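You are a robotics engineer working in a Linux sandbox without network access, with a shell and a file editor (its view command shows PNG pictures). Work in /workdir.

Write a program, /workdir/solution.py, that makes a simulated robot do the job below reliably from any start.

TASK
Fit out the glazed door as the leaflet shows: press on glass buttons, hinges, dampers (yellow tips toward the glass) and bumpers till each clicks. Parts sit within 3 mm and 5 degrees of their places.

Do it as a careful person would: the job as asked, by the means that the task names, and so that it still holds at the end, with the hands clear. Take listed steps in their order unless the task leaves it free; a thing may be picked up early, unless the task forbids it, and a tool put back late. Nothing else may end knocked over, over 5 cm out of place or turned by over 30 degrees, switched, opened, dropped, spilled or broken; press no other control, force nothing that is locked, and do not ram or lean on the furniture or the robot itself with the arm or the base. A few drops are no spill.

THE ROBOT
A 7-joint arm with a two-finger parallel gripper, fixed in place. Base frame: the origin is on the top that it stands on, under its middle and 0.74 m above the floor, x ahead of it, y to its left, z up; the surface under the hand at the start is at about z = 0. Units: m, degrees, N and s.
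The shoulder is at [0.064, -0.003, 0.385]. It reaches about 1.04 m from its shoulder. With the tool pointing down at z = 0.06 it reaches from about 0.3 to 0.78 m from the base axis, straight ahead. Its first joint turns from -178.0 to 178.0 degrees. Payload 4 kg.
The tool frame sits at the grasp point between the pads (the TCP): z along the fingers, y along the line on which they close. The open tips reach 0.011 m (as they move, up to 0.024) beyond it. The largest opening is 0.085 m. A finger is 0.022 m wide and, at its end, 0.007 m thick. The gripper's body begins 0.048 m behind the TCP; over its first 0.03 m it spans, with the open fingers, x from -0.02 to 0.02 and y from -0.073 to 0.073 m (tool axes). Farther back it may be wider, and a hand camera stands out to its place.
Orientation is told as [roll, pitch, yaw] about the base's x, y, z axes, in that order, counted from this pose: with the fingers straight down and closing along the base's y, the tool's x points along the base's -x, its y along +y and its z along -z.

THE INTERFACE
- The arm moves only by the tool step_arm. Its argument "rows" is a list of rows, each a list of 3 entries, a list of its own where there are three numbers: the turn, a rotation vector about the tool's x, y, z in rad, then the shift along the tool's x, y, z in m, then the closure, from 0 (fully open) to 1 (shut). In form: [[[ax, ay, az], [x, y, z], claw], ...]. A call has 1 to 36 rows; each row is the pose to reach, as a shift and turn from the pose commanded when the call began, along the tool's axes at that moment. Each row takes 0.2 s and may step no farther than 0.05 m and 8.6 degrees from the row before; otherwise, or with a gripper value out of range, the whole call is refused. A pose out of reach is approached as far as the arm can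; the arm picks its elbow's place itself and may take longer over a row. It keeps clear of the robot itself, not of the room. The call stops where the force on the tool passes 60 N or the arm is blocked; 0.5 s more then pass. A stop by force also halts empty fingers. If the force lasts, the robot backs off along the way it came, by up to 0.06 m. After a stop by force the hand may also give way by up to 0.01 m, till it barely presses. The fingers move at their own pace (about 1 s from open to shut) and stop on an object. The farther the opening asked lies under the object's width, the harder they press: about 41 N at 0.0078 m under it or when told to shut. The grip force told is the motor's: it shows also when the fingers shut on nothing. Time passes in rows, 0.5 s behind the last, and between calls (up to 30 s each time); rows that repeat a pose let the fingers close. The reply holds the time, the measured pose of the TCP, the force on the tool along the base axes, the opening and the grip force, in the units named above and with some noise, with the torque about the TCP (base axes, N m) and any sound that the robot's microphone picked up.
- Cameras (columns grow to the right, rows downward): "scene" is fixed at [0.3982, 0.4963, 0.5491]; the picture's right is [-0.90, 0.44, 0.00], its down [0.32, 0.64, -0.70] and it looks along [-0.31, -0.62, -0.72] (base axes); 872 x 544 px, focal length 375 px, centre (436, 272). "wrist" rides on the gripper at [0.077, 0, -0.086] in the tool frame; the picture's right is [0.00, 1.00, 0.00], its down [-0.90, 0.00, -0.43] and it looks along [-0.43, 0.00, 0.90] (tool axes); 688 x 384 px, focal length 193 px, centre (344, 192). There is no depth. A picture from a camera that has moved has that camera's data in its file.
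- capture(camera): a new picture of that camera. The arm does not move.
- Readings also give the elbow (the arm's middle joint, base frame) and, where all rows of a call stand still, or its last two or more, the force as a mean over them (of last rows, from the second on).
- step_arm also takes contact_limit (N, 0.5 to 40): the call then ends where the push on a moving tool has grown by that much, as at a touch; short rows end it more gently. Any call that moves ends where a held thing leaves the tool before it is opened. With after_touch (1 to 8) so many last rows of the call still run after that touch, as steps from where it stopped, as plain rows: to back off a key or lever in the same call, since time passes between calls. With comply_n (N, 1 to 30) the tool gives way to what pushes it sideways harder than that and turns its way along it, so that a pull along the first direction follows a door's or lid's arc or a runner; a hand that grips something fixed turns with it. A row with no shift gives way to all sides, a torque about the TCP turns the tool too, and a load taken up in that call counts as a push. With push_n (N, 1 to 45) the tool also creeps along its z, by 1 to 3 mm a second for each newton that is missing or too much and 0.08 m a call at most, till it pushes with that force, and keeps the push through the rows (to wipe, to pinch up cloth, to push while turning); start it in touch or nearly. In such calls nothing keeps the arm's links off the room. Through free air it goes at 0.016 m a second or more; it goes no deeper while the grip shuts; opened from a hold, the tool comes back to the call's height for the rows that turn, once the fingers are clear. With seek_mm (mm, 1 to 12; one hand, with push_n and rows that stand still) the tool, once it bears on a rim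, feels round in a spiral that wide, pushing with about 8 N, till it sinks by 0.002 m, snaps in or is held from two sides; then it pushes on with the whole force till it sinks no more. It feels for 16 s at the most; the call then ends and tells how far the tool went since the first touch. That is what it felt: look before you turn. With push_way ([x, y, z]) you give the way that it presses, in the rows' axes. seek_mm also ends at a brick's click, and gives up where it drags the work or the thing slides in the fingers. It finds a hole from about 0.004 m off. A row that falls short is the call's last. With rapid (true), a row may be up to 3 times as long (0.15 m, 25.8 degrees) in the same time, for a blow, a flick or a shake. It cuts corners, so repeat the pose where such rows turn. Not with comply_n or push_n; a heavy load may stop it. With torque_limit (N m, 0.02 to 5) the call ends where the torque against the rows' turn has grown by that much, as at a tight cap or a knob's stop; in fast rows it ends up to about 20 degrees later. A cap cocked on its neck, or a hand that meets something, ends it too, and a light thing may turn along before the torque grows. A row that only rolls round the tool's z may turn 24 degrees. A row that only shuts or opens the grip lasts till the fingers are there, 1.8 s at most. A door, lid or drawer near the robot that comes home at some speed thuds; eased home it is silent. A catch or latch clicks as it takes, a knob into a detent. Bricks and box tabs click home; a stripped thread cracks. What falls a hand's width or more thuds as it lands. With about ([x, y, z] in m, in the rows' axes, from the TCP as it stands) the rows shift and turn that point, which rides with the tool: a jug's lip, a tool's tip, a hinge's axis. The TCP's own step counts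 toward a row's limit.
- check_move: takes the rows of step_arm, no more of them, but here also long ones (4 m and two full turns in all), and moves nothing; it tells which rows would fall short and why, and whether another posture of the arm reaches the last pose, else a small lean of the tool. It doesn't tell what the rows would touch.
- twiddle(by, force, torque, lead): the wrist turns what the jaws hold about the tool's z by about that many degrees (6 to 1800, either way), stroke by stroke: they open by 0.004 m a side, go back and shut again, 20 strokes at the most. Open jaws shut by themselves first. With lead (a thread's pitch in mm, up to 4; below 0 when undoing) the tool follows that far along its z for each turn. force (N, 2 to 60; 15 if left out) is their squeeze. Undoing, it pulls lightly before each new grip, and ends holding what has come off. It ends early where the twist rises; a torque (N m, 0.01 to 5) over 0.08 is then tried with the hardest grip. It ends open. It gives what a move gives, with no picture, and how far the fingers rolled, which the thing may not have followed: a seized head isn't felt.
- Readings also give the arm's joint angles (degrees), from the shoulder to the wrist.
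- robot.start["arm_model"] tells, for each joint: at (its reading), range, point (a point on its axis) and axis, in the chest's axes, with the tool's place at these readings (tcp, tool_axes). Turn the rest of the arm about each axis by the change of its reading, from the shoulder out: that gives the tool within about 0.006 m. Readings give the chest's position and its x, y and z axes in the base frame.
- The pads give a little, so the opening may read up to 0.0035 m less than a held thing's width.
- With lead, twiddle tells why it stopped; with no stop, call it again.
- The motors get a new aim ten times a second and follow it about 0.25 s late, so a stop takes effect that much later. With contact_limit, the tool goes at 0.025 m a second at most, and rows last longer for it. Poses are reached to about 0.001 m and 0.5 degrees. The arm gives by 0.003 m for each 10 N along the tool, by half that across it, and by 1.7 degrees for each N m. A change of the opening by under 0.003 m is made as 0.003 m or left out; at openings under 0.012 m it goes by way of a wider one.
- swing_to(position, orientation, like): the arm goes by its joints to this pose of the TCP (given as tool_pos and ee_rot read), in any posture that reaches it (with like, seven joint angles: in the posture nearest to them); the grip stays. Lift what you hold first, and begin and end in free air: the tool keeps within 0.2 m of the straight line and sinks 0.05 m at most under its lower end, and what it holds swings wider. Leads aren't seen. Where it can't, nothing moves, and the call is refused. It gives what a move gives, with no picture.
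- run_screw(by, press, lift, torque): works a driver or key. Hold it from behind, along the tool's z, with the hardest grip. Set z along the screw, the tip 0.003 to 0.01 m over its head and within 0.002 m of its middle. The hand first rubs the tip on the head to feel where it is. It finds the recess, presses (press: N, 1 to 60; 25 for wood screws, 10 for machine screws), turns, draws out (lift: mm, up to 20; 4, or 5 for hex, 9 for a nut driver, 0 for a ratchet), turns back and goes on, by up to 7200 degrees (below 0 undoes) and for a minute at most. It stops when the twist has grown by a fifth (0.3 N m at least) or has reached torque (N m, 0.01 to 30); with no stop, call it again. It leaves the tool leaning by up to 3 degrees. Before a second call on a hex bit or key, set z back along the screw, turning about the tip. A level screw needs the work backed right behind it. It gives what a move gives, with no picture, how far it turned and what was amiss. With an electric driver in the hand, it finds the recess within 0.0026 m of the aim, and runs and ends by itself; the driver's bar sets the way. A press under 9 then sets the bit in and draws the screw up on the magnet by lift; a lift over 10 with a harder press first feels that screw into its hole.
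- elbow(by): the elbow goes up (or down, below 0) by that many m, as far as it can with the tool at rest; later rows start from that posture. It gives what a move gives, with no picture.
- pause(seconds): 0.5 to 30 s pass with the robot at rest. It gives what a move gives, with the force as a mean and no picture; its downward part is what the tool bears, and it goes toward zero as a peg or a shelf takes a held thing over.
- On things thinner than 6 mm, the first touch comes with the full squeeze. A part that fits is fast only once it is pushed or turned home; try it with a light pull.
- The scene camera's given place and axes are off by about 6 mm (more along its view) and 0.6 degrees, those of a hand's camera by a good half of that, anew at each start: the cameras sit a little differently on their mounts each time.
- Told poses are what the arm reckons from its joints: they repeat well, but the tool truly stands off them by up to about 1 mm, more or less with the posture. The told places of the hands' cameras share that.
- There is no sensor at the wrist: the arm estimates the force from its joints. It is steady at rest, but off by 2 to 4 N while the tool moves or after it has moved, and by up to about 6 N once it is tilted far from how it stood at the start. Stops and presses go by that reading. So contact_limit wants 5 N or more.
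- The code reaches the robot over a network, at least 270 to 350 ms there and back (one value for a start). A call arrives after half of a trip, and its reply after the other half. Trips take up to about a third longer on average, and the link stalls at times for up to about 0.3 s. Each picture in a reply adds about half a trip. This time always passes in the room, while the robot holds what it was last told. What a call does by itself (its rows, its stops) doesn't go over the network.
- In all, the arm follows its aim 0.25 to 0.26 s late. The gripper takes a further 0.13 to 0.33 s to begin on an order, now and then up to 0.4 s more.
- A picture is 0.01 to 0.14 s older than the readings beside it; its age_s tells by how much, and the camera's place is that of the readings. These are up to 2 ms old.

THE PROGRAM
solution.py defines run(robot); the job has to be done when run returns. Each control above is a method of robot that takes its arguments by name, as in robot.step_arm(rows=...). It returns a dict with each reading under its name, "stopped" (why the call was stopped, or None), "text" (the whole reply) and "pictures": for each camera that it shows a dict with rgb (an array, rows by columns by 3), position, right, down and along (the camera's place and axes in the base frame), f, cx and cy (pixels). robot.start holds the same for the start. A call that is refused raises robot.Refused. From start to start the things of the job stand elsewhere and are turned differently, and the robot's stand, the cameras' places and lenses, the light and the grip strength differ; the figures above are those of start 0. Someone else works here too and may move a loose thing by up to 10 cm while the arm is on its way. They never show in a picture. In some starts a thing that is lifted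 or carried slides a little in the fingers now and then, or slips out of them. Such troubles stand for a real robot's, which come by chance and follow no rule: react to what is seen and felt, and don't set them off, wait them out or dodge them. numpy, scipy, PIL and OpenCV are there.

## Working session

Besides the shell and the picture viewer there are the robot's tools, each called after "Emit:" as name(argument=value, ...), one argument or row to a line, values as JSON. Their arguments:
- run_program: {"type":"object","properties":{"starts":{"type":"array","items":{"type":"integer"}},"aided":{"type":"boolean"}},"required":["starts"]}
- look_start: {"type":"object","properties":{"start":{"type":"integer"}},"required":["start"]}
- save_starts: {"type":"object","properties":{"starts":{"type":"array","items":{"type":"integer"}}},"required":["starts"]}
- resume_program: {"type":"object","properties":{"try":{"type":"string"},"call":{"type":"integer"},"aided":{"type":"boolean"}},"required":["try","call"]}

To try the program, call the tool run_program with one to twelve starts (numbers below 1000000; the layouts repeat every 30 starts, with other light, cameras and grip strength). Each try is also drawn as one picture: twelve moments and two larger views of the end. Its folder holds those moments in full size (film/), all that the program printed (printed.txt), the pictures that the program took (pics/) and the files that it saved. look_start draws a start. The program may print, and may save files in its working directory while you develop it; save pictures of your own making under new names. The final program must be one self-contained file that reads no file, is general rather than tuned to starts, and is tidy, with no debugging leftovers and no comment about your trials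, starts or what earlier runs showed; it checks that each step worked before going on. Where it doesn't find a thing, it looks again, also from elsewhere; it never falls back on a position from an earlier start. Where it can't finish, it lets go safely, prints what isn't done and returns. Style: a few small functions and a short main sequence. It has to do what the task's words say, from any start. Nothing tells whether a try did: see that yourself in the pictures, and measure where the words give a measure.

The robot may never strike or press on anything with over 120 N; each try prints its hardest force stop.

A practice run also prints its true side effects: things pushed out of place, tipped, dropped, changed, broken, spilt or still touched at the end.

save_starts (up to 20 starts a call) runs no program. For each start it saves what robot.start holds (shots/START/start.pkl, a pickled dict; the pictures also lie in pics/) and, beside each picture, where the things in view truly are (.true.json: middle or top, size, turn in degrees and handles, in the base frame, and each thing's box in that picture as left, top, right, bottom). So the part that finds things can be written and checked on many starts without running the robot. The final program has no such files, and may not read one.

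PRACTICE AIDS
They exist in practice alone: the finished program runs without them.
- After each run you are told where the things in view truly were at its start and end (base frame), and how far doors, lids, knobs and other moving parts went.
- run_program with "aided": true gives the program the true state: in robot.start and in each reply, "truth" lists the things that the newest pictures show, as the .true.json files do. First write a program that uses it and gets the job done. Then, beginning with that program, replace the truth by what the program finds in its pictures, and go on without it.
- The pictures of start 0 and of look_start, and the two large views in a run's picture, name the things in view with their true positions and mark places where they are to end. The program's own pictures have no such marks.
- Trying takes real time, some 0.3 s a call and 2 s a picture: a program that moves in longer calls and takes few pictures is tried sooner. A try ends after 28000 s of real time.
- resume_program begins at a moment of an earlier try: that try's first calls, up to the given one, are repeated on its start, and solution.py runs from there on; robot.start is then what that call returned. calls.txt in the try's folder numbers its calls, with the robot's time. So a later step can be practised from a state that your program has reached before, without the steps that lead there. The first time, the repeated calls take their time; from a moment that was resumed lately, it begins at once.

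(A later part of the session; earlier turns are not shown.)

```bash
cd /workdir; cat src/a_geom.py src/b_arm.py
```

```text
"""Fits out a glazed door: glass buttons, cup hinges, dampers and bumpers, in the leaflet's order.

Lengths are in metres, poses are 4 x 4 matrices, and the hand's pose is that of its fingertips.
"""
from collections import namedtuple
from copy import copy
from itertools import product

import cv2
import numpy as np
from scipy import ndimage
from scipy.optimize import least_squares
from scipy.spatial import ConvexHull
from scipy.spatial.transform import Rotation

MM = 0.001
UP = np.array([0.0, 0.0, 1.0])


class Trouble(Exception):
    """A step that did not work out."""


# ---------------------------------------------------------------- geometry

def shift(*xyz):
    xyz = np.stack(np.broadcast_arrays(*xyz), -1) if len(xyz) == 3 else np.asarray(xyz[0], float)
    pose = np.tile(np.eye(4), xyz.shape[:-1] + (1, 1))
    pose[..., :3, 3] = xyz
    return pose


def spin(vector):
    vector = np.asarray(vector, float)
    pose = shift(np.zeros_like(vector))
    pose[..., :3, :3] = Rotation.from_rotvec(vector.reshape(-1, 3)).as_matrix().reshape(vector.shape + (3,))
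    return pose


def turn(axis, degrees):
    return spin(np.radians(degrees)[..., None] * np.eye(3)["xyz".index(axis)])


def nudge(step):
    """The pose of a shift and a rotation vector, six numbers in all."""
    return shift(step[..., :3]) @ spin(step[..., 3:])


def inverse(pose):
    return np.linalg.inv(pose)


def origin(pose):
    return pose[..., :3, 3]


def carry(pose, points):
    return points @ np.swapaxes(pose[..., :3, :3], -1, -2) + pose[..., None, :3, 3]


def unit(vector):
    return vector / np.maximum(np.linalg.norm(vector, axis=-1, keepdims=True), 1e-12)


def distance(a, b):
    return np.linalg.norm(np.subtract(a, b), axis=-1)


def angle(a, b):
    return np.degrees(np.arccos(np.clip((unit(a) * unit(b)).sum(-1), -1, 1)))


def grid(*axes):
    return [a.ravel() for a in np.meshgrid(*axes, indexing="ij")]


def combine(first, second):
    return (first.reshape(-1, 1, 4, 4) @ second.reshape(1, -1, 4, 4)).reshape(-1, 4, 4)


def box(x, y, z, frame=np.eye(4)):
    """A solid block from its spans in millimetres, as its middle's pose and its half sizes."""
    spans = np.array([x, y, z]) * MM
    return frame @ shift(spans.mean(1)), np.abs(spans[:, 1] - spans[:, 0]) / 2


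def clearance(centres, radii, boxes):
    """The least gap between each set of balls and the boxes; below zero where they overlap."""
    least = np.full(centres.shape[:-2], np.inf)
    for pose, half in boxes:
        out = np.abs((centres - origin(pose)) @ pose[:3, :3]) - half
        gap = np.linalg.norm(np.maximum(out, 0), axis=-1) + np.minimum(out.max(-1), 0) - radii
        least = np.minimum(least, gap.min(-1, initial=np.inf))
    return least



def grown(boxes, margin):
    return [(pose, half + margin) for pose, half in boxes]

# ---------------------------------------------------------------- the arm

TCP_TO_TIP = 0.025
WRIST_TO_TIP = 0.3345
OPEN = 0.085
DOWN = np.diag([-1.0, 1.0, -1.0, 1.0])
PLATE = box((-102, 123), (-131, 217), (70, 103))
FOOT = [box((-85, 85), (-36, 36), (0, 70), shift(0.06, 0, 0) @ turn("z", a)) for a in (0, 45, 90, 135)]
POST = [box((-28, 28), (-12, 12), (100, 880), shift(-0.056, 0.17, 0) @ turn("z", a)) for a in (0, 45, 90, 135)]
COLUMN = box((10, 110), (-50, 50), (100, 430))
HEAD = box((-85, 38), (105, 235), (785, 890))
STAND = [PLATE, HEAD] + FOOT + POST
Way = namedtuple("Way", "cost poses joints")


def hand_balls(opening):
    """Balls that wrap the fingers, the gripper's body and its fittings, with a margin on all but the pads."""
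    half = opening / 2 / MM
    back = max(0.0, opening / MM - 30) ** 2 / 230
    balls = [(x, side * (half + y), -z - back, 1) for side in (-1, 1) for x in (-10, 0, 10)
             for y in (1, 6.5) for z in (1, 9, 18, 28, 38)]
    balls += [(x, side * y, z, r) for side in (-1, 1) for x in (-8, 8) for y, z, r in
              ((half + 11, -48 - back, 12), (half + 20, -64, 14), (0.25 * half + 48, -86, 15), (22, -92, 16), (45, -108, 15))]
    balls += [(0, 0, z, 44) for z in (-145, -175, -205, -235, -265)] + [(0, 0, -300, 56), (0, 0, -335, 60)]
    balls += [(81, 0, -130, 27), (55, 0, -140, 18)] + [(62, y, -181, 25) for y in (-30, 0, 30)]
    balls += [(-45, y, z, 18) for y in (-12, 12) for z in (-122, -143)]
    balls = np.array(balls) * MM
    return balls[:, :3], balls[:, 3]


class Arm:
    """Kinematics, clearance checks and the robot's moves."""

    def __init__(self, robot):
        self.robot, self.closure, self.clicks, self.load = robot, 0.0, 0, np.zeros((0, 3))
        model, chest = robot.start["arm_model"], np.array(robot.start["chest position"])
        self.axes, self.pivots = unit(np.array(model["axis"])), np.array(model["point"]) + chest
        self.tool = shift(np.array(model["tcp"]) + chest)
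        self.tool[:3, :3] = Rotation.from_matrix(np.array(model["tool_axes"]).T).as_matrix()
        links = self.links(-np.array(model["at"]))
        self.tool = links[6] @ self.tool @ shift(0, 0, TCP_TO_TIP)
        self.pivots = carry(links, self.pivots[:, None])[:, 0]
        self.axes = (links[:, :3, :3] @ self.axes[..., None])[..., 0]
        self.limits = np.array(model["range"])
        self.note(robot.start)

    def note(self, reply):
        self.reply, self.joints = reply, np.array(reply["joint angles"])
        turned = spin(Rotation.from_euler("xyz", reply["ee_rot"], degrees=True).as_rotvec())
        self.pose = shift(reply["tool_pos"]) @ turned @ DOWN @ shift(0, 0, TCP_TO_TIP)
        self.width, self.force = reply["grip_width"], np.array(reply["force"])
        self.clicks += any(word in str(reply.get("heard")) for word in ("snap", "click"))
        return reply

    def links(self, joints):
        pose, poses = np.eye(4), []
        for k in range(joints.shape[-1]):
            step = spin(np.radians(joints[..., k, None]) * self.axes[k])
            step[..., :3, 3] = self.pivots[k] - step[..., :3, :3] @ self.pivots[k]
            pose = pose @ step
            poses.append(pose)
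        return np.stack(poses, -3)

    def skeleton(self, joints):
        """The links' poses and the places of the shoulder, the elbow and the wrist."""
        links = self.links(joints)
        points = np.array([self.pivots[1], self.pivots[3], origin(self.tool @ shift(0, 0, -WRIST_TO_TIP))])
        return links, carry(links[..., [0, 2, 3], :, :], points[:, None])[..., 0, :]

    def solve(self, poses, swivel, flipped):
        """Joint angles for each pose with the given elbow swivel and wrist side, and their room to the limits."""
        wrist = origin(poses @ shift(0, 0, -WRIST_TO_TIP))
        reach = wrist - self.pivots[1]
        joints = np.zeros(wrist.shape[:-1] + (4,)) + (0, 35, 0, 100)
        joints[..., 2] = swivel
        joints[..., 0] = np.degrees(np.arctan2(reach[..., 1], reach[..., 0])) + 0.6 * joints[..., 2]
        for _ in range(9):
            links, points = self.skeleton(joints)
            axes = (links[..., [0, 1, 3], :3, :3] @ self.axes[[0, 1, 3], :, None])[..., 0]
            rates = np.cross(axes, points[..., 2:, :] - carry(links, self.pivots[:4, None])[..., [0, 1, 3], 0, :])
            miss = wrist - points[..., 2, :]
            step = np.linalg.solve(rates @ np.swapaxes(rates, -1, -2) + 1e-4 * np.eye(3), rates @ miss[..., None])
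            joints[..., [0, 1, 3]] += np.clip(np.degrees(step[..., 0]), -25, 25)
        rest = (inverse(links[..., 3, :, :]) @ poses @ inverse(self.tool))[..., :3, :3]
        side = np.where(flipped, -1, 1) * np.ones(rest.shape[:-2])
        sense = np.sign(self.axes[[4, 5, 6], [2, 1, 2]])
        side = side * sense[1]
        hand = np.stack([np.arctan2(side * rest[..., 1, 2], side * rest[..., 0, 2]),
                         side * np.arccos(np.clip(rest[..., 2, 2], -1, 1)),
                         np.arctan2(side * rest[..., 2, 1], -side * rest[..., 2, 0])], -1)
        joints = np.concatenate([joints, np.degrees(hand) * sense], -1)
        room = np.minimum(joints - self.limits[:, 0], self.limits[:, 1] - joints) - (8, 4, 8, 2, 15, 6, 12)
        return joints, np.where(np.linalg.norm(miss, axis=-1) < 2 * MM, room.min(-1), -90)

    def arm_gap(self, joints, boxes):
        points = self.skeleton(joints[..., :4])[1]
        along = np.linspace(0.2, 1, 7)[:, None]
        centres = [points[..., k:k + 1, :] * (1 - along) + points[..., k + 1:k + 2, :] * along for k in (0, 1)]
        return clearance(np.concatenate(centres, -2), 0.065, boxes + STAND)

    def hand_gap(self, poses, opening, boxes):
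        centres, radii = hand_balls(opening)
        return clearance(carry(poses, centres), radii, boxes + STAND + [COLUMN])

    def postures(self, paths, boxes):
        """For each path of hand poses: the best joint angles to begin it with, and their cost (inf if none do)."""
        swivel, flipped = grid([-60, -30, 0, 30, 60], [False, True])
        poses = np.repeat(paths[:, None], len(swivel), 1)
        joints, room = self.solve(poses, swivel[:, None], flipped[:, None])
        jumps = np.abs(np.diff(joints, axis=2)).max((2, 3), initial=0)
        first = joints[:, :, 0]
        cost = (np.abs(swivel) / 60 + np.abs(first[..., 4]) / 90 + np.abs(first - self.joints).max(-1) / 200
                + np.clip(1 - np.abs(joints[..., 5]).min(-1) / 20, 0, 1) + np.clip(1 - room.min(-1) / 8, 0, 1))
        good = (room.min(-1) > 0) & (jumps < 70)
        good[good] = self.arm_gap(joints[good], boxes).min(-1) > 0
        cost[~good] = np.inf
        best = cost.argmin(1)
        return first[np.arange(len(paths)), best], cost.min(1)

    def choose(self, paths, costs, opening, boxes):
        """The cheapest of the paths that the hand and the arm can follow, as a Way."""
        order, best = np.argsort(costs)[:np.isfinite(costs).sum()], Way(np.inf, None, None)
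        for chunk in np.array_split(order, max(1, len(order) // 100)):
            if not len(chunk) or costs[chunk[0]] >= best.cost:
                break
            chunk = chunk[self.hand_gap(paths[chunk], opening, boxes).min(-1) > 0]
            if len(chunk):
                joints, effort = self.postures(paths[chunk], boxes)
                k = np.argmin(costs[chunk] + effort)
                best = min(best, Way(costs[chunk[k]] + effort[k], paths[chunk[k]], joints[k]), key=lambda way: way.cost)
        return best

    def route(self, goal, boxes):
        """Joint angles to pass on the way to the goal, rising as far as is needed to keep clear."""
        start, gaps = self.joints, []
        for rise, (shoulder, elbow) in product((0, 8, 16, 28, 42, 60), ((1, 0), (1, 0.5), (0.4, 0.8), (0, 1))):
            lift = -rise * np.array([0, shoulder, 0, elbow, 0, 0, 0])
            corners = [start, 0.95 * start + 0.05 * goal + lift, 0.05 * start + 0.95 * goal + lift, goal]
            corners = np.clip(corners, *self.limits.T) if rise else np.array([start, goal])
            steps = np.concatenate([np.linspace(a, b, 3 + int(np.abs(b - a).max() / 3))
                                    for a, b in zip(corners, corners[1:])])
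            poses = self.links(steps)[:, 6] @ self.tool
            gap = np.min([self.hand_gap(poses, self.width, boxes), 3 * self.arm_gap(steps, boxes),
                          clearance(carry(poses, self.load), 0, boxes + STAND)], 0)
            gone = np.minimum(distance(origin(poses), origin(poses[0])), distance(origin(poses), origin(poses[-1])))
            wanted = np.minimum(0.05, min(gap[0], gap[-1]) - 0.004 + 0.3 * gone)
            gaps.append(((gap - wanted).min(), gap.min() - min(gap[0], 0), corners))
            if gaps[-1][0] >= 0:
                break
        _, gap, corners = max(gaps, key=lambda entry: entry[0])
        if gap < -0.004:
            raise Trouble("no clear route")
        return np.concatenate([np.linspace(a, b, 2 + int(np.abs(b - a).max() / 70))[1:]
                               for a, b in zip(corners, corners[1:])])

    def swing(self, joints, pose=None, splits=3):
        """Swings to these joint angles; a swing that is refused is made in two halves."""
        pose = self.links(joints)[6] @ self.tool if pose is None else pose
        tcp = pose @ shift(0, 0, -TCP_TO_TIP)
        angles = Rotation.from_matrix((tcp @ DOWN)[:3, :3]).as_euler("xyz", degrees=True)
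        try:
            self.note(self.robot.swing_to(position=origin(tcp).tolist(), orientation=angles.tolist(), like=joints.tolist()))
        except self.robot.Refused as refusal:
            if not splits:
                raise Trouble(f"a swing was refused: {refusal}") from None
            self.swing((self.joints + joints) / 2, None, splits - 1)
            self.swing(joints, pose, splits - 1)
        if distance(origin(self.pose), origin(pose)) > 0.01:
            raise Trouble("a swing fell short")

    def travel(self, way, boxes):
        """Swings to the first pose of the way."""
        if way.poses is None:
            raise Trouble("no clear way for the arm")
        for joints in self.route(way.joints, boxes)[:-1]:
            self.swing(joints)
        self.swing(way.joints, way.poses[0])

    def move(self, pose, pace=0.03, rest=1, **options):
        """Moves the fingertips along a straight line; tells whether they got there."""
        to_tcp = shift(0, 0, -TCP_TO_TIP)
        step = inverse(self.pose) @ pose
        twist = Rotation.from_matrix(step[:3, :3]).as_rotvec()
        count = int(min(30, 1 + max(np.linalg.norm(origin(step)) / pace, np.degrees(np.linalg.norm(twist)) / 6)))
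        rows = []
        for part in [*np.linspace(0, 1, count + 1)[1:], *[1.0] * rest]:
            tcp = inverse(to_tcp) @ nudge(np.r_[origin(step), twist] * part) @ to_tcp
            rows.append([(twist * part).tolist(), origin(tcp).tolist(), self.closure])
        self.note(self.robot.step_arm(rows=rows, **options))
        return not self.reply["stopped"] and distance(origin(self.pose), origin(pose)) < 0.003

    def settle(self, pose):
        for _ in range(3):
            if distance(origin(self.pose), origin(pose)) > 0.3 * MM:
                self.move(pose)

    def stay(self, rows=1, **options):
        return self.note(self.robot.step_arm(rows=[[[0, 0, 0], [0, 0, 0], self.closure]] * rows, **options))

    def grip(self, opening):
        self.closure = float(np.clip(1 - opening / OPEN, 0, 1))
        self.stay()
```

```bash
cd /workdir; cat src/c_view.py src/d_parts.py
```

```text
# ---------------------------------------------------------------- pictures

class View:
    """One picture with its camera; mount is the correction of the camera's told pose."""

    def __init__(self, picture, mount=np.zeros(6), hand=None, opening=OPEN):
        self.rgb, self.focal, self.hand = picture["rgb"], picture["f"], hand
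        self.centre = np.array([picture["cx"], picture["cy"]]) - 0.5
        self.told = shift(picture["position"])
        self.told[:3, :3] = Rotation.from_matrix(np.array([picture[k] for k in ("right", "down", "along")]).T).as_matrix()
        self.pose = self.told @ nudge(mount)
        self.tone = np.log(cv2.GaussianBlur(self.rgb.astype(np.float32), (0, 0), 0.6) + 6)
        self.free = np.ones(self.rgb.shape[:2], np.float32)
        if hand is not None:
            self.cover_hand(opening / 2 / MM)
        self.linear, self.blurs = np.dstack([cv2.GaussianBlur(self.rgb.astype(np.float32), (0, 0), 0.5), self.free]), {}

    def blurred(self, span):
        """The tones, blurred for edges of that width, with the mask of what the hand leaves free."""
        if span not in self.blurs:
            self.blurs[span] = np.dstack([cv2.GaussianBlur(self.tone, (0, 0), 0.45 * span), self.free])
        return self.blurs[span]

    def cover_hand(self, half):
        back = max(0.0, 2 * half - 30) ** 2 / 230
        hulls = [list(product((-21, 21), (-42, 42), (-100, -76)))]
        for side in (-1, 1):
            hulls.append(list(product((-11.5, 11.5), (side * (half - 0.5), side * (half + 9)), (0.5 - back, -40 - back))))
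            knuckle = list(product((-15, 15), (side * (half + 1), side * (half + 20)), (-36 - back,)))
            hulls.append(knuckle + list(product((-21, 21), (side * 6, side * 76), (-96,))))
            hulls.append(knuckle + list(product((-16, 16), (side * (half + 38),), (-52 - back, -96))))
        for hull in hulls:
            self.paint(hull, 0)
        if half < 14:
            self.paint(list(product((-11, 11), (-half + 0.5, half - 0.5), (5, -34))), 1)

    def paint(self, corners, value):
        pixels = self.project(carry(self.hand, np.array(corners) * MM)).astype(np.float32)
        cv2.fillConvexPoly(self.free, np.round(cv2.convexHull(pixels)).astype(np.int32), value)

    def project(self, points, pose=None):
        pose = self.pose if pose is None else pose
        local = (points - origin(pose)) @ pose[:3, :3]
        return local[..., :2] / np.maximum(local[..., 2:], 0.01) * self.focal + self.centre

    def ray(self, pixels):
        slope = (np.asarray(pixels, float) - self.centre) / self.focal
        return unit(slope @ self.pose[:3, :2].T + self.pose[:3, 2])

    def ground(self, pixels, height):
        ray = self.ray(pixels)
        return origin(self.pose) + ray * (height - self.pose[2, 3]) / np.minimum(ray[..., 2:], -0.01)

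    def flat(self, image, frame, size, cell):
        """The image as seen square on to the frame's x-y plane: rows follow y, columns x."""
        x, y = (np.arange(-round(s / cell / 2), round(s / cell / 2) + 1) * cell for s in size)
        points = carry(frame, np.stack([*np.meshgrid(x, y), np.zeros((len(y), len(x)))], -1))
        return sample(image, self.project(points))


def sample(image, pixels):
    """Bilinear values of the image at the pixels; zero outside."""
    places = np.clip(pixels, -9, 9999).astype(np.float32).reshape(-1, 2)
    count = len(places)
    places = np.pad(places, ((0, 1024 - count % 1024), (0, 0))).reshape(-1, 1024, 2)
    values = cv2.remap(image, places, None, cv2.INTER_LINEAR)
    return values.reshape((-1,) + image.shape[2:])[:count].reshape(pixels.shape[:-1] + image.shape[2:])


def ramp(value, low, high):
    return np.clip((value - low) / (high - low), 0, 1)


# ---------------------------------------------------------------- the door

DOOR_TOP = 0.034
BUTTON_HOLES = [(x, y) for x in (0.14, -0.14) for y in (0.045, -0.045)]
CUP_HOLES = [(0.115, -0.1175), (-0.115, -0.1175)]
BUMPER_HOLES = [(0.17, 0.12), (-0.17, 0.12)]
SMALL_HOLES = ([(x, y, 0.005) for x, y in BUTTON_HOLES] + [(x, y, 0.008) for x, y in BUMPER_HOLES]
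               + [(x + side, y + 0.0095, 0.008) for x, y in CUP_HOLES for side in (-0.0225, 0.0225)])


def door_boxes(door):
    """The bench, the door in its jig, and the strip behind it where the leaflet and the wall are."""
    bench = door @ shift(0, 0, -DOOR_TOP)
    spans = [((-1500, 1500), (-1000, 1000), (-100, 0)), ((-212, 212), (-212, 162), (0, 15)),
             ((-190, 190), (-140, 140), (0, 34.5)), ((-208, 208), (-32, 32), (0, 30)), ((-42, 42), (-160, 160), (0, 30)),
             ((94, 136), (-196, -170), (0, 38.5)), ((-136, -94), (-196, -170), (0, 38.5)),
             ((-1500, 1500), (390, 600), (0, 2000)), ((-800, -560), (255, 400), (0, 200)), ((540, 800), (230, 400), (0, 80))]
    leaflet = box((-290, 290), (-100, 0), (0, 320), bench @ shift(0, 0.185, 0) @ turn("x", -27.0) @ turn("z", 180.0))
    return [box(*span, bench) for span in spans] + [leaflet]


def spot_door(views):
    """A rough pose of the door's top from its green frame and the blue label on its hinge side."""
    cell, centre = 0.004, shift(0.35, 0, DOOR_TOP)
    seen, green, blue = 1e-3, 0, 0
    for view in views:
        r, g, b = cv2.split(view.tone)
        layers = [view.free * (view.tone.max(-1) > 3.7), ramp(g - r, -0.02, 0.08) * ramp(g - b, 0.15, 0.27), ramp(b - r, 0.3, 0.6)]
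        layers = view.flat(cv2.merge([layer.astype(np.float32) for layer in layers]), centre, (1.2, 1.6), cell)
        seen, green, blue = seen + layers[..., 0], green + layers[..., 0] * layers[..., 1], blue + layers[..., 0] * layers[..., 2]
    green, blue = ((layer / np.maximum(seen, 1)).astype(np.float32) for layer in (green, blue))
    points = np.stack([*np.meshgrid(*[np.arange(-68, 69) * cell] * 2), np.zeros((137, 137))], -1)
    best = (0, None)
    for yaw in np.arange(0, 360, 1.5):
        x, y, _ = np.moveaxis(carry(turn("z", -yaw), points), -1, 0)
        inside = (np.abs(x) < 0.19) & (np.abs(y) < 0.14)
        frame = inside & ((np.abs(x) > 0.13) | (np.abs(y) > 0.08))
        shape = (2.0 * frame - ((np.abs(x) < 0.215) & (np.abs(y) < 0.165))) / frame.sum()
        label = (np.abs(x) < 0.035) & (np.abs(y + 0.112) < 0.025)
        score = cv2.filter2D(green, -1, shape.astype(np.float32)) + cv2.filter2D(blue, -1, label.astype(np.float32) / 400)
        row, column = np.unravel_index(score.argmax(), score.shape)
        place = shift((column - score.shape[1] // 2) * cell, (row - score.shape[0] // 2) * cell, 0)
        best = max(best, (score.max(), centre @ place @ turn("z", yaw)), key=lambda entry: entry[0])
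    return best


def spot_hole(view, frame, diameter, radius):
    """The pixel of the middle of a dark hole that lies within the radius of the frame's origin, or None."""
    cell, size = 0.25 * MM, 2 * radius + 2 * diameter
    green, free = (view.flat(layer, frame, (size, size), cell) for layer in (view.rgb[..., 1].astype(np.float32), view.free))
    paint = np.percentile(green, 70)
    labels, count = ndimage.label(green < 0.62 * paint)
    for k in range(1, count + 1):
        blob = labels == k
        around = ndimage.binary_dilation(blob, iterations=6)
        if not 0.55 < blob.sum() * cell ** 2 / (np.pi / 4 * diameter ** 2) < 1.3 or free[around].min() < 1:
            continue
        rim = np.median(green[around & ~ndimage.binary_dilation(blob, iterations=4)])
        if rim < 0.75 * paint:
            continue
        weight = ramp(green, 0.85 * rim, 0.45 * paint)
        y, x = (np.array(ndimage.center_of_mass(weight * around)) - len(green) // 2) * cell
        if np.hypot(x, y) < radius:
            return view.project(origin(frame @ shift(x, y, 0)))
    return None


def gauge_door(views, door, radius):
    """The door's pose and the camera's mount that best explain where the small holes appear."""
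    sights = [(view, np.array([x, y, 0]), spot_hole(view, door @ shift(x, y, 0), diameter, radius))
              for view in views for x, y, diameter in SMALL_HOLES]
    sights = [sight for sight in sights if sight[2] is not None]
    if len(sights) < 12:
        raise Trouble("too few of the door's holes were seen")
    spread = np.array([0.004] * 3 + [0.007] * 3 + [0.02, 0.02, 0.002, 0.1])

    def moved(x):
        return door @ nudge(np.r_[x[6:9], 0, 0, x[9]])

    def misses(x):
        pose, mount = moved(x), nudge(x[:6])
        return np.concatenate([view.project(carry(pose, hole[None])[0], view.told @ mount) - pixel
                               for view, hole, pixel in sights] + [0.3 * x / spread])

    fit = least_squares(misses, np.zeros(10), x_scale=spread, loss="soft_l1", f_scale=0.5)
    return moved(fit.x), fit.x[:6], fit.fun[:-10]



# ---------------------------------------------------------------- the parts' shapes

WHITE, RED, YELLOW, GREY, STEEL, DARK, WOOD = np.array([
    (-0.5, 0, 2.5), (8, -8, 0), (1, 1, -2), (-5, 0, 5), (-2, -1, 3.5), (-2, -2, 1), (3, 3, -4.5)], np.float32)


def slab(x, y, z):
    return np.array(list(product(x, y, z)), float)


def lathe(*profile):
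    """The corners of a round solid about z, from pairs of radius and height."""
    around = np.radians(np.arange(0, 360, 15))
    return np.array([(r * np.cos(a), r * np.sin(a), z) for r, z in profile for a in around])


class Shape:
    """The edges of a few convex solids, each given by its corners in millimetres and by the way
    in which its colour differs from what is around it."""

    def __init__(self, *solids, spacing=3):
        edges, self.planes = [], []
        for index, (corners, paint) in enumerate(solids):
            hull = ConvexHull(corners * MM)
            self.planes.append(np.unique(hull.equations.round(6), axis=0))
            for face, k in product(range(hull.nsimplex), range(3)):
                normals = hull.equations[[face, hull.neighbors[face, k]], :3]
                a, b = hull.points[np.delete(hull.simplices[face], k)]
                if face < hull.neighbors[face, k] and angle(*normals) > 1:
                    count = int(np.ceil(distance(a, b) / (spacing * MM)))
                    edges += [(a + (b - a) * (n + 0.5) / count, (b - a) / count, normals, paint, index) for n in range(count)]
        self.points, self.runs, self.normals, self.paints, self.owners = map(np.array, zip(*edges))
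        self.sharp = angle(self.normals[:, 0], self.normals[:, 1]) > 48
        self.corners = np.concatenate([corners for corners, _ in solids]) * MM
        self.sunk = -1
        self.blocks = [box(*zip(corners.min(0), corners.max(0))) for corners, _ in solids]
        self.middle = (self.corners.min(0) + self.corners.max(0)) / 2

    def seated(self):
        """The shape without what lies below its seat."""
        shape = copy(self)
        shape.sunk = -0.1 * MM
        return shape

    def boxes(self, pose):
        return [(pose @ place, half) for place, half in self.blocks]

    def outline(self, view, pose):
        """The visible edges: their places, outward directions in the picture, weights, and expected steps in tone."""
        rays = origin(inverse(pose) @ view.pose) - self.points
        facing = (self.normals * rays[:, None]).sum(-1) > 0
        shown = np.flatnonzero(((facing[:, 0] != facing[:, 1]) | facing[:, 0] & self.sharp) & (self.points[:, 2] > self.sunk))
        points, rays, paints = self.points[shown], unit(rays[shown]), self.paints[shown]
        keep, alone = np.ones((2, len(shown)), bool)
        for index, planes in enumerate(self.planes):
            rate = rays @ planes[:, :3].T + 1e-9
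            reach = -(points @ planes[:, :3].T + planes[:, 3] - 2e-5) / rate
            near, far = np.where(rate < 0, reach, -9).max(1), np.where(rate > 0, reach, 9).min(1)
            meets = (near < far) & (self.owners[shown] != index)
            keep &= ~(meets & (far > 0.3 * MM))
            alone &= ~(meets & (paints == self.paints[self.owners == index][0]).all(1))
        shown, alone = shown[keep], alone[keep]
        points, normals, facing = self.points[shown], self.normals[shown], facing[shown]
        crease = facing.all(1, keepdims=True)
        across = normals[:, 1] + np.where(crease, -1, 1) * normals[:, 0]
        pixels = view.project(carry(pose, np.array([points, points + self.runs[shown], points + across * MM])))
        along = pixels[1] - pixels[0]
        outward = unit(along[:, ::-1] * (1, -1))
        outward *= np.sign((outward * (pixels[2] - pixels[0])).sum(1, keepdims=True))
        light = np.clip(normals @ pose[2, :3], 0, 1) * facing
        shading = light[:, :1] - light[:, 1:]
        weights = np.linalg.norm(along, axis=1) * (0.3 + np.abs(shading[:, 0]))
        return carry(pose, points), outward, weights, np.where(crease, 1.5 * shading, self.paints[shown] * alone[:, None])


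def contrast(inside, outside, paints):
    """How much each step in tone looks like the expected edge: from below zero to one."""
    step = inside - outside
    size = np.sqrt((step * step).sum(-1))
    return 0.5 * size / (size + 0.25) + 0.5 * np.tanh((step * paints).sum(-1))


def evidence(views, shape, pose, offsets, span):
    """How well the shape's edges fit the pictures, for each offset of the pose; span is the edges' blur in pixels."""
    total, weight = 0, 1e-6
    for view in views:
        points, outward, weights, paints = shape.outline(view, pose)
        every = slice(None, None, 1 + len(points) // 60 if len(offsets) > 1 else 1)
        pixels, outward = view.project(points[every] + offsets[:, None]), outward[every] * span
        tone = view.blurred(span)
        inside, outside = sample(tone, pixels - outward), sample(tone, pixels + outward)
        seen = weights[every] / weights[every].sum() * (np.minimum(inside[..., 3], outside[..., 3]) > 0.95)
        total = total + (seen * contrast(inside[..., :3], outside[..., :3], paints[every])).sum(-1)
        weight = weight + np.maximum(seen.sum(-1), 0.6)
    return total / weight


def refine(views, shape, pose, spread=(0.01, 0.01, 0.01, 0.3, 0.3, 0.3), axes=np.eye(4), reaches=(5, 4, 3, 2, 2, 1.5, 1.5)):
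    """Moves the pose till its edges lie on those in the pictures. The spread tells how freely it may
    shift along and turn about the given axes."""
    moves, gone = np.diag(spread), np.zeros(6)
    for reach in reaches:
        pivot = pose @ shift(shape.middle)
        pivot[:3, :3] = axes[:3, :3]
        trials = pivot @ nudge(moves * 1e-3) @ inverse(pivot)
        steps = np.arange(-reach, reach + 0.1, 0.25)
        rates, misses, trust = [], [], []
        for view in views:
            points, outward, weights, paints = shape.outline(view, pose)
            pixels = view.project(points)
            line = pixels + np.r_[steps, steps[-1] + 0.25 * np.arange(1, 7)][:, None, None] * outward - 0.75 * outward
            values = sample(view.linear, line)
            level = values[..., :3].mean(0) + 6
            change = (values[:-6, :, :3] - values[6:, :, :3]) / level
            strength = np.linalg.norm(change, axis=-1) + 0.5 * (change * paints).sum(-1)
            strength = np.maximum(strength, 0) * (np.minimum(values[:-6, :, 3], values[6:, :, 3]) > 0.95)
            best = (strength * np.exp(-(steps[:, None] / reach) ** 2)).argmax(0)
            peak = strength ** 4 * (np.abs(steps[:, None] - steps[best]) < 0.8) + 1e-12
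            strength = strength[best, np.arange(len(best))]
            misses.append(steps @ peak / peak.sum(0))
            rates.append(((view.project(carry(trials, points)) - pixels) * outward).sum(-1).T * 1e3)
            trust.append(weights * strength ** 2 / (strength ** 2 + 0.02) * 0.5)
        rates, misses, trust = (np.concatenate(each) for each in (rates, misses, trust))
        step = np.zeros(6)
        for _ in range(4):
            weighted = rates.T * trust / (1 + ((misses - rates @ step) / (0.35 * reach)) ** 2)
            step = np.linalg.solve(weighted @ rates + np.eye(6), weighted @ misses - gone)
        gone = gone + step
        pose = pivot @ nudge(step @ moves) @ inverse(pivot) @ pose
    return pose


def rests(*pairs):
    """The ways in which a part can lie, from pairs of pitch and roll; upright comes first."""
    return np.array([turn("x", pitch) @ turn("y", roll) for pitch, roll in pairs])


def pinch(width, along, height):
    """Where a part is held: the width across its x, and points on its middle plane between these spans of y and z."""
    return width * MM, np.stack(grid([0], np.linspace(*along, 3), np.linspace(*height, 9)), -1) * MM


Kind = namedtuple("Kind", "name shape round rests mark trust pinch depth slack press")
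Part = namedtuple("Part", "kind pose score")

WING = [(31, 5), (31, 14), (28, 17), (10, 18.5), (16, -3)]
BUTTON = Kind(
    "glass button", Shape((lathe((13, 0), (13, 8), (10, 10)), WHITE), (lathe((2.5, -10), (2.5, 0)), WHITE)),
    round=True, rests=rests((0, 0), (44, 0), (90, 0), (180, 0)), mark=(WHITE, 0.012, (0, 0, 8)), trust=0.68,
    pinch=pinch(26, (0, 0), (0, 8)), depth=0.010, slack=0.005, press=(0, (0, 0, 10)))
BUMPER = Kind(
    "bumper", Shape((lathe((7, 0), (7, 6), (4.5, 9)), RED), (lathe((3.1, -9), (3.9, -8), (3.9, 0)), RED), spacing=1.5),
    round=True, rests=rests((0, 0), (71, 0), (90, 0), (180, 0)), mark=(RED, 0.007, (0, 0, 1)), trust=0.5,
    pinch=pinch(14, (0, 0), (0, 6)), depth=0.009, slack=0.006, press=(0, (0, 0, 9)))
DAMPER = Kind(
    "damper", Shape((slab((-10.5, 10.5), (-19, 19), (0, 12)), GREY), (slab((-10.3, 10.3), (-17, 17), (-7, 0)), GREY),
                    (carry(turn("x", -90), lathe((4.7, 19), (4.7, 29.6))) + (0, 0, 8), YELLOW)),
    round=False, rests=rests((0, 0), (18, 0), (-18, 0), (0, 90), (0, -90), (90, 0), (0, 180)),
    mark=(YELLOW, 0.005, (0, 25, 8)), trust=0.52, pinch=pinch(22, (-7, 7), (0, 12)), depth=0.007, slack=0,
    press=(0, (0, 0, 13)))
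HINGE = Kind(
    "hinge", Shape((lathe((17.4, -12), (17.4, 1)), STEEL), (slab((-8, 8), (-80.5, -24.5), (4, 18)), STEEL),
                   (slab((-3.5, 3.5), (-59.3, -36.3), (18, 18.05)), DARK),
                   *[(np.array([(side * x, y, z) for x, y in WING for z in (0, 1.5)]), STEEL) for side in (-1, 1)]),
    round=False, rests=rests((13, 0), (0, 0), (25, 0)), mark=(STEEL, 0.016, (0, 4, 0)), trust=0.42,
    pinch=pinch(16, (-43, -29), (4, 18)), depth=0.012, slack=0, press=(0.038, (0, 6, 1.5)))
SEATS = ([(BUTTON, shift(x, y, 0)) for x, y in BUTTON_HOLES] + [(HINGE, shift(x, y, 0)) for x, y in CUP_HOLES]
         + [(DAMPER, shift(x, y - 0.0478, 0.018)) for x, y in CUP_HOLES] + [(BUMPER, shift(x, y, 0)) for x, y in BUMPER_HOLES])
PEG_BLOCK = Shape((slab((-55, 55), (-80, 80), (0, 18)), WOOD), spacing=8)
HINGE_BOARD = Shape((slab((-75, 75), (-110, 110), (0, 8)), WOOD), (slab((-70, 70), (-85, -65), (8, 24)), RED), spacing=8)


# ---------------------------------------------------------------- finding things

def floor_height(points, boxes):
    """The height of the highest low box under each point."""
    height = np.full(points.shape[:-1], -0.01)
    for pose, half in boxes:
        top = pose[2, 3] + half[2]
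        if top < 0.045:
            over = (np.abs((points - origin(pose)) @ pose[:3, :2]) < half[:2]).all(-1)
            height = np.where(over, np.maximum(height, top), height)
    return height


def views_of(views, point, count):
    """The views that show the point best."""
    around = point + np.array([(0.02, 0, 0), (-0.02, 0, 0), (0, 0.02, 0), (0, -0.02, 0), (0, 0, 0)])
    rank = [(1 - sample(view.free, view.project(around)).mean() + distance(origin(view.pose), point), k)
            for k, view in enumerate(views) if sample(view.free, view.project(point)) > 0.5]
    return [views[k] for _, k in sorted(rank)[:count]]


def seeds(view, kind, boxes):
    """Places in the view that stand out from their surroundings in the colour and size of the kind's mark."""
    paint, radius, _ = kind.mark
    cell, level = radius / 3, shift(*view.ground(view.centre, 0.015))
    layers = view.flat(np.dstack([view.tone @ paint, view.free]), level, (0.7, 0.7), cell)
    blurred, seen = cv2.split(cv2.GaussianBlur(layers, (0, 0), 1.3))
    ring = [np.roll(np.where(seen > 0.98, blurred, np.nan), np.round([7 * np.cos(a), 7 * np.sin(a)]).astype(int), (0, 1))
            for a in np.radians(np.arange(0, 360, 30))]
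    ring = np.sort(np.nan_to_num(ring, nan=-9), 0)
    strength = (blurred - ring[-3 if kind is not HINGE else -5]) * (seen > 0.98) * (ring[3] > -9)
    rows, columns = np.nonzero((strength > 0.25) & (strength == ndimage.maximum_filter(strength, 7)))
    pixels = view.project(carry(level, (np.c_[columns, rows, 0 * rows] - (len(seen) // 2, len(seen) // 2, 0)) * cell))
    places = view.ground(pixels, 0.012 + floor_height(view.ground(pixels, 0.025), boxes)[:, None])
    return [(value, place) for value, place in zip(strength[rows, columns], places)
            if distance(place, origin(view.pose)) < 0.42]


def best_fit(views, shape, guesses, offsets, span, tries, spread):
    """The pose, from the guesses and their offsets on, in which the shape fits the views best, and its score."""
    scores = np.array([evidence(views, shape, guess, offsets, span) for guess in guesses])
    found = []
    for k in np.argsort(-scores.max(1))[:tries]:
        pose = refine(views, shape, shift(offsets[scores[k].argmax()]) @ guesses[k], spread)
        found.append((evidence(views, shape, pose, np.zeros((1, 3)), 1.2)[0], pose))
    return max(found, key=lambda entry: entry[0])[::-1]


def fit_part(views, kind, place, boxes, close):
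    """The part of that kind whose mark is near the place; close views give all six freedoms."""
    yaws = turn("z", np.arange(0, 360, 30 if kind.round else 15))
    turned = np.concatenate([rest[None] if kind.round and abs(rest[2, 2]) > 0.99 else yaws @ rest for rest in kind.rests])
    guesses = shift(place) @ turned @ shift(-np.array(kind.mark[2]) * MM)
    lowest = carry(guesses, kind.shape.corners)[..., 2].min(1)
    guesses[:, 2, 3] -= lowest
    reach, count = (0.022, 9) if kind is HINGE else (0.007, 5)
    floors = floor_height(place + np.stack(grid(*[(-0.015, 0, 0.015)] * 2, [0]), -1), boxes)
    heights = np.unique(np.r_[floors, max(floors.max() - kind.depth * kind.round, floors.min())].round(3))
    offsets = np.stack(grid(*[np.linspace(-reach, reach, count)] * 2, heights), -1)
    spread = (0.01, 0.01, 0.01, 0.3, 0.3, 0.3) if close else (0.01, 0.01, 0.0005, 0.02, 0.02, 0.3)
    return Part(kind, *best_fit(views, kind.shape, guesses, offsets, 3 if close else 2, 6 if close else 3, spread))


def middle(part):
    return origin(part.pose @ shift(part.kind.shape.middle))


def mark(part):
    return origin(part.pose @ shift(np.array(part.kind.mark[2]) * MM))


def settled(part):
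    """The part, stood quite straight where it is nearly so."""
    if part.kind is HINGE or abs(part.pose[2, 2]) < np.cos(np.radians(9)):
        return part
    straighten = spin(np.cross(part.pose[:3, 2], UP * np.sign(part.pose[2, 2])))
    pivot = shift(origin(part.pose @ shift(part.kind.pinch[1].mean(0))))
    return part._replace(pose=pivot @ straighten @ inverse(pivot) @ part.pose)


def touches(part, point, margin):
    return clearance(point[None], margin, part.kind.shape.boxes(part.pose)) < 0


def find_parts(views, kind, wanted, boxes, known, allowed):
    """The likely parts of that kind in the views, the surest first, leaving out those that are known."""
    tried, parts = [], []
    for _, place in sorted((seed for view in views for seed in seeds(view, kind, boxes)), key=lambda seed: -seed[0]):
        sure = [part for part in parts if part.score > kind.trust]
        if len(tried) >= 25 or len(sure) >= wanted + 2 * (kind is BUMPER):
            break
        showing = views_of(views, place, 2)
        if (showing and allowed(place) and not any(touches(part, place, 0.005) for part in sure + known)
                and all(distance(place[:2], other[:2]) > kind.mark[1] + 0.004 for other in tried)):
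            tried.append(place)
            parts.append(fit_part(showing, kind, place, boxes, False))
    parts = sorted((part for part in parts if part.score > 0.7 * kind.trust), key=lambda part: -part.score)
    return [part for k, part in enumerate(parts) if not any(touches(other, mark(part), 0.004) for other in parts[:k] + known)]


def find_board(views, shape, near):
    """The pose and the score of a board that lies near the given pose."""
    offsets = np.stack(grid(*[np.arange(-0.11, 0.111, 0.0055)] * 2, [0]), -1)
    views = [view for view in views if distance(origin(view.pose)[:2], origin(near)[:2]) < 0.3]
    return best_fit(views, shape, near @ turn("z", np.arange(-32, 33, 4)), offsets, 4, 4, (0.01, 0.01, 1e-5, 1e-5, 1e-5, 0.3))
```

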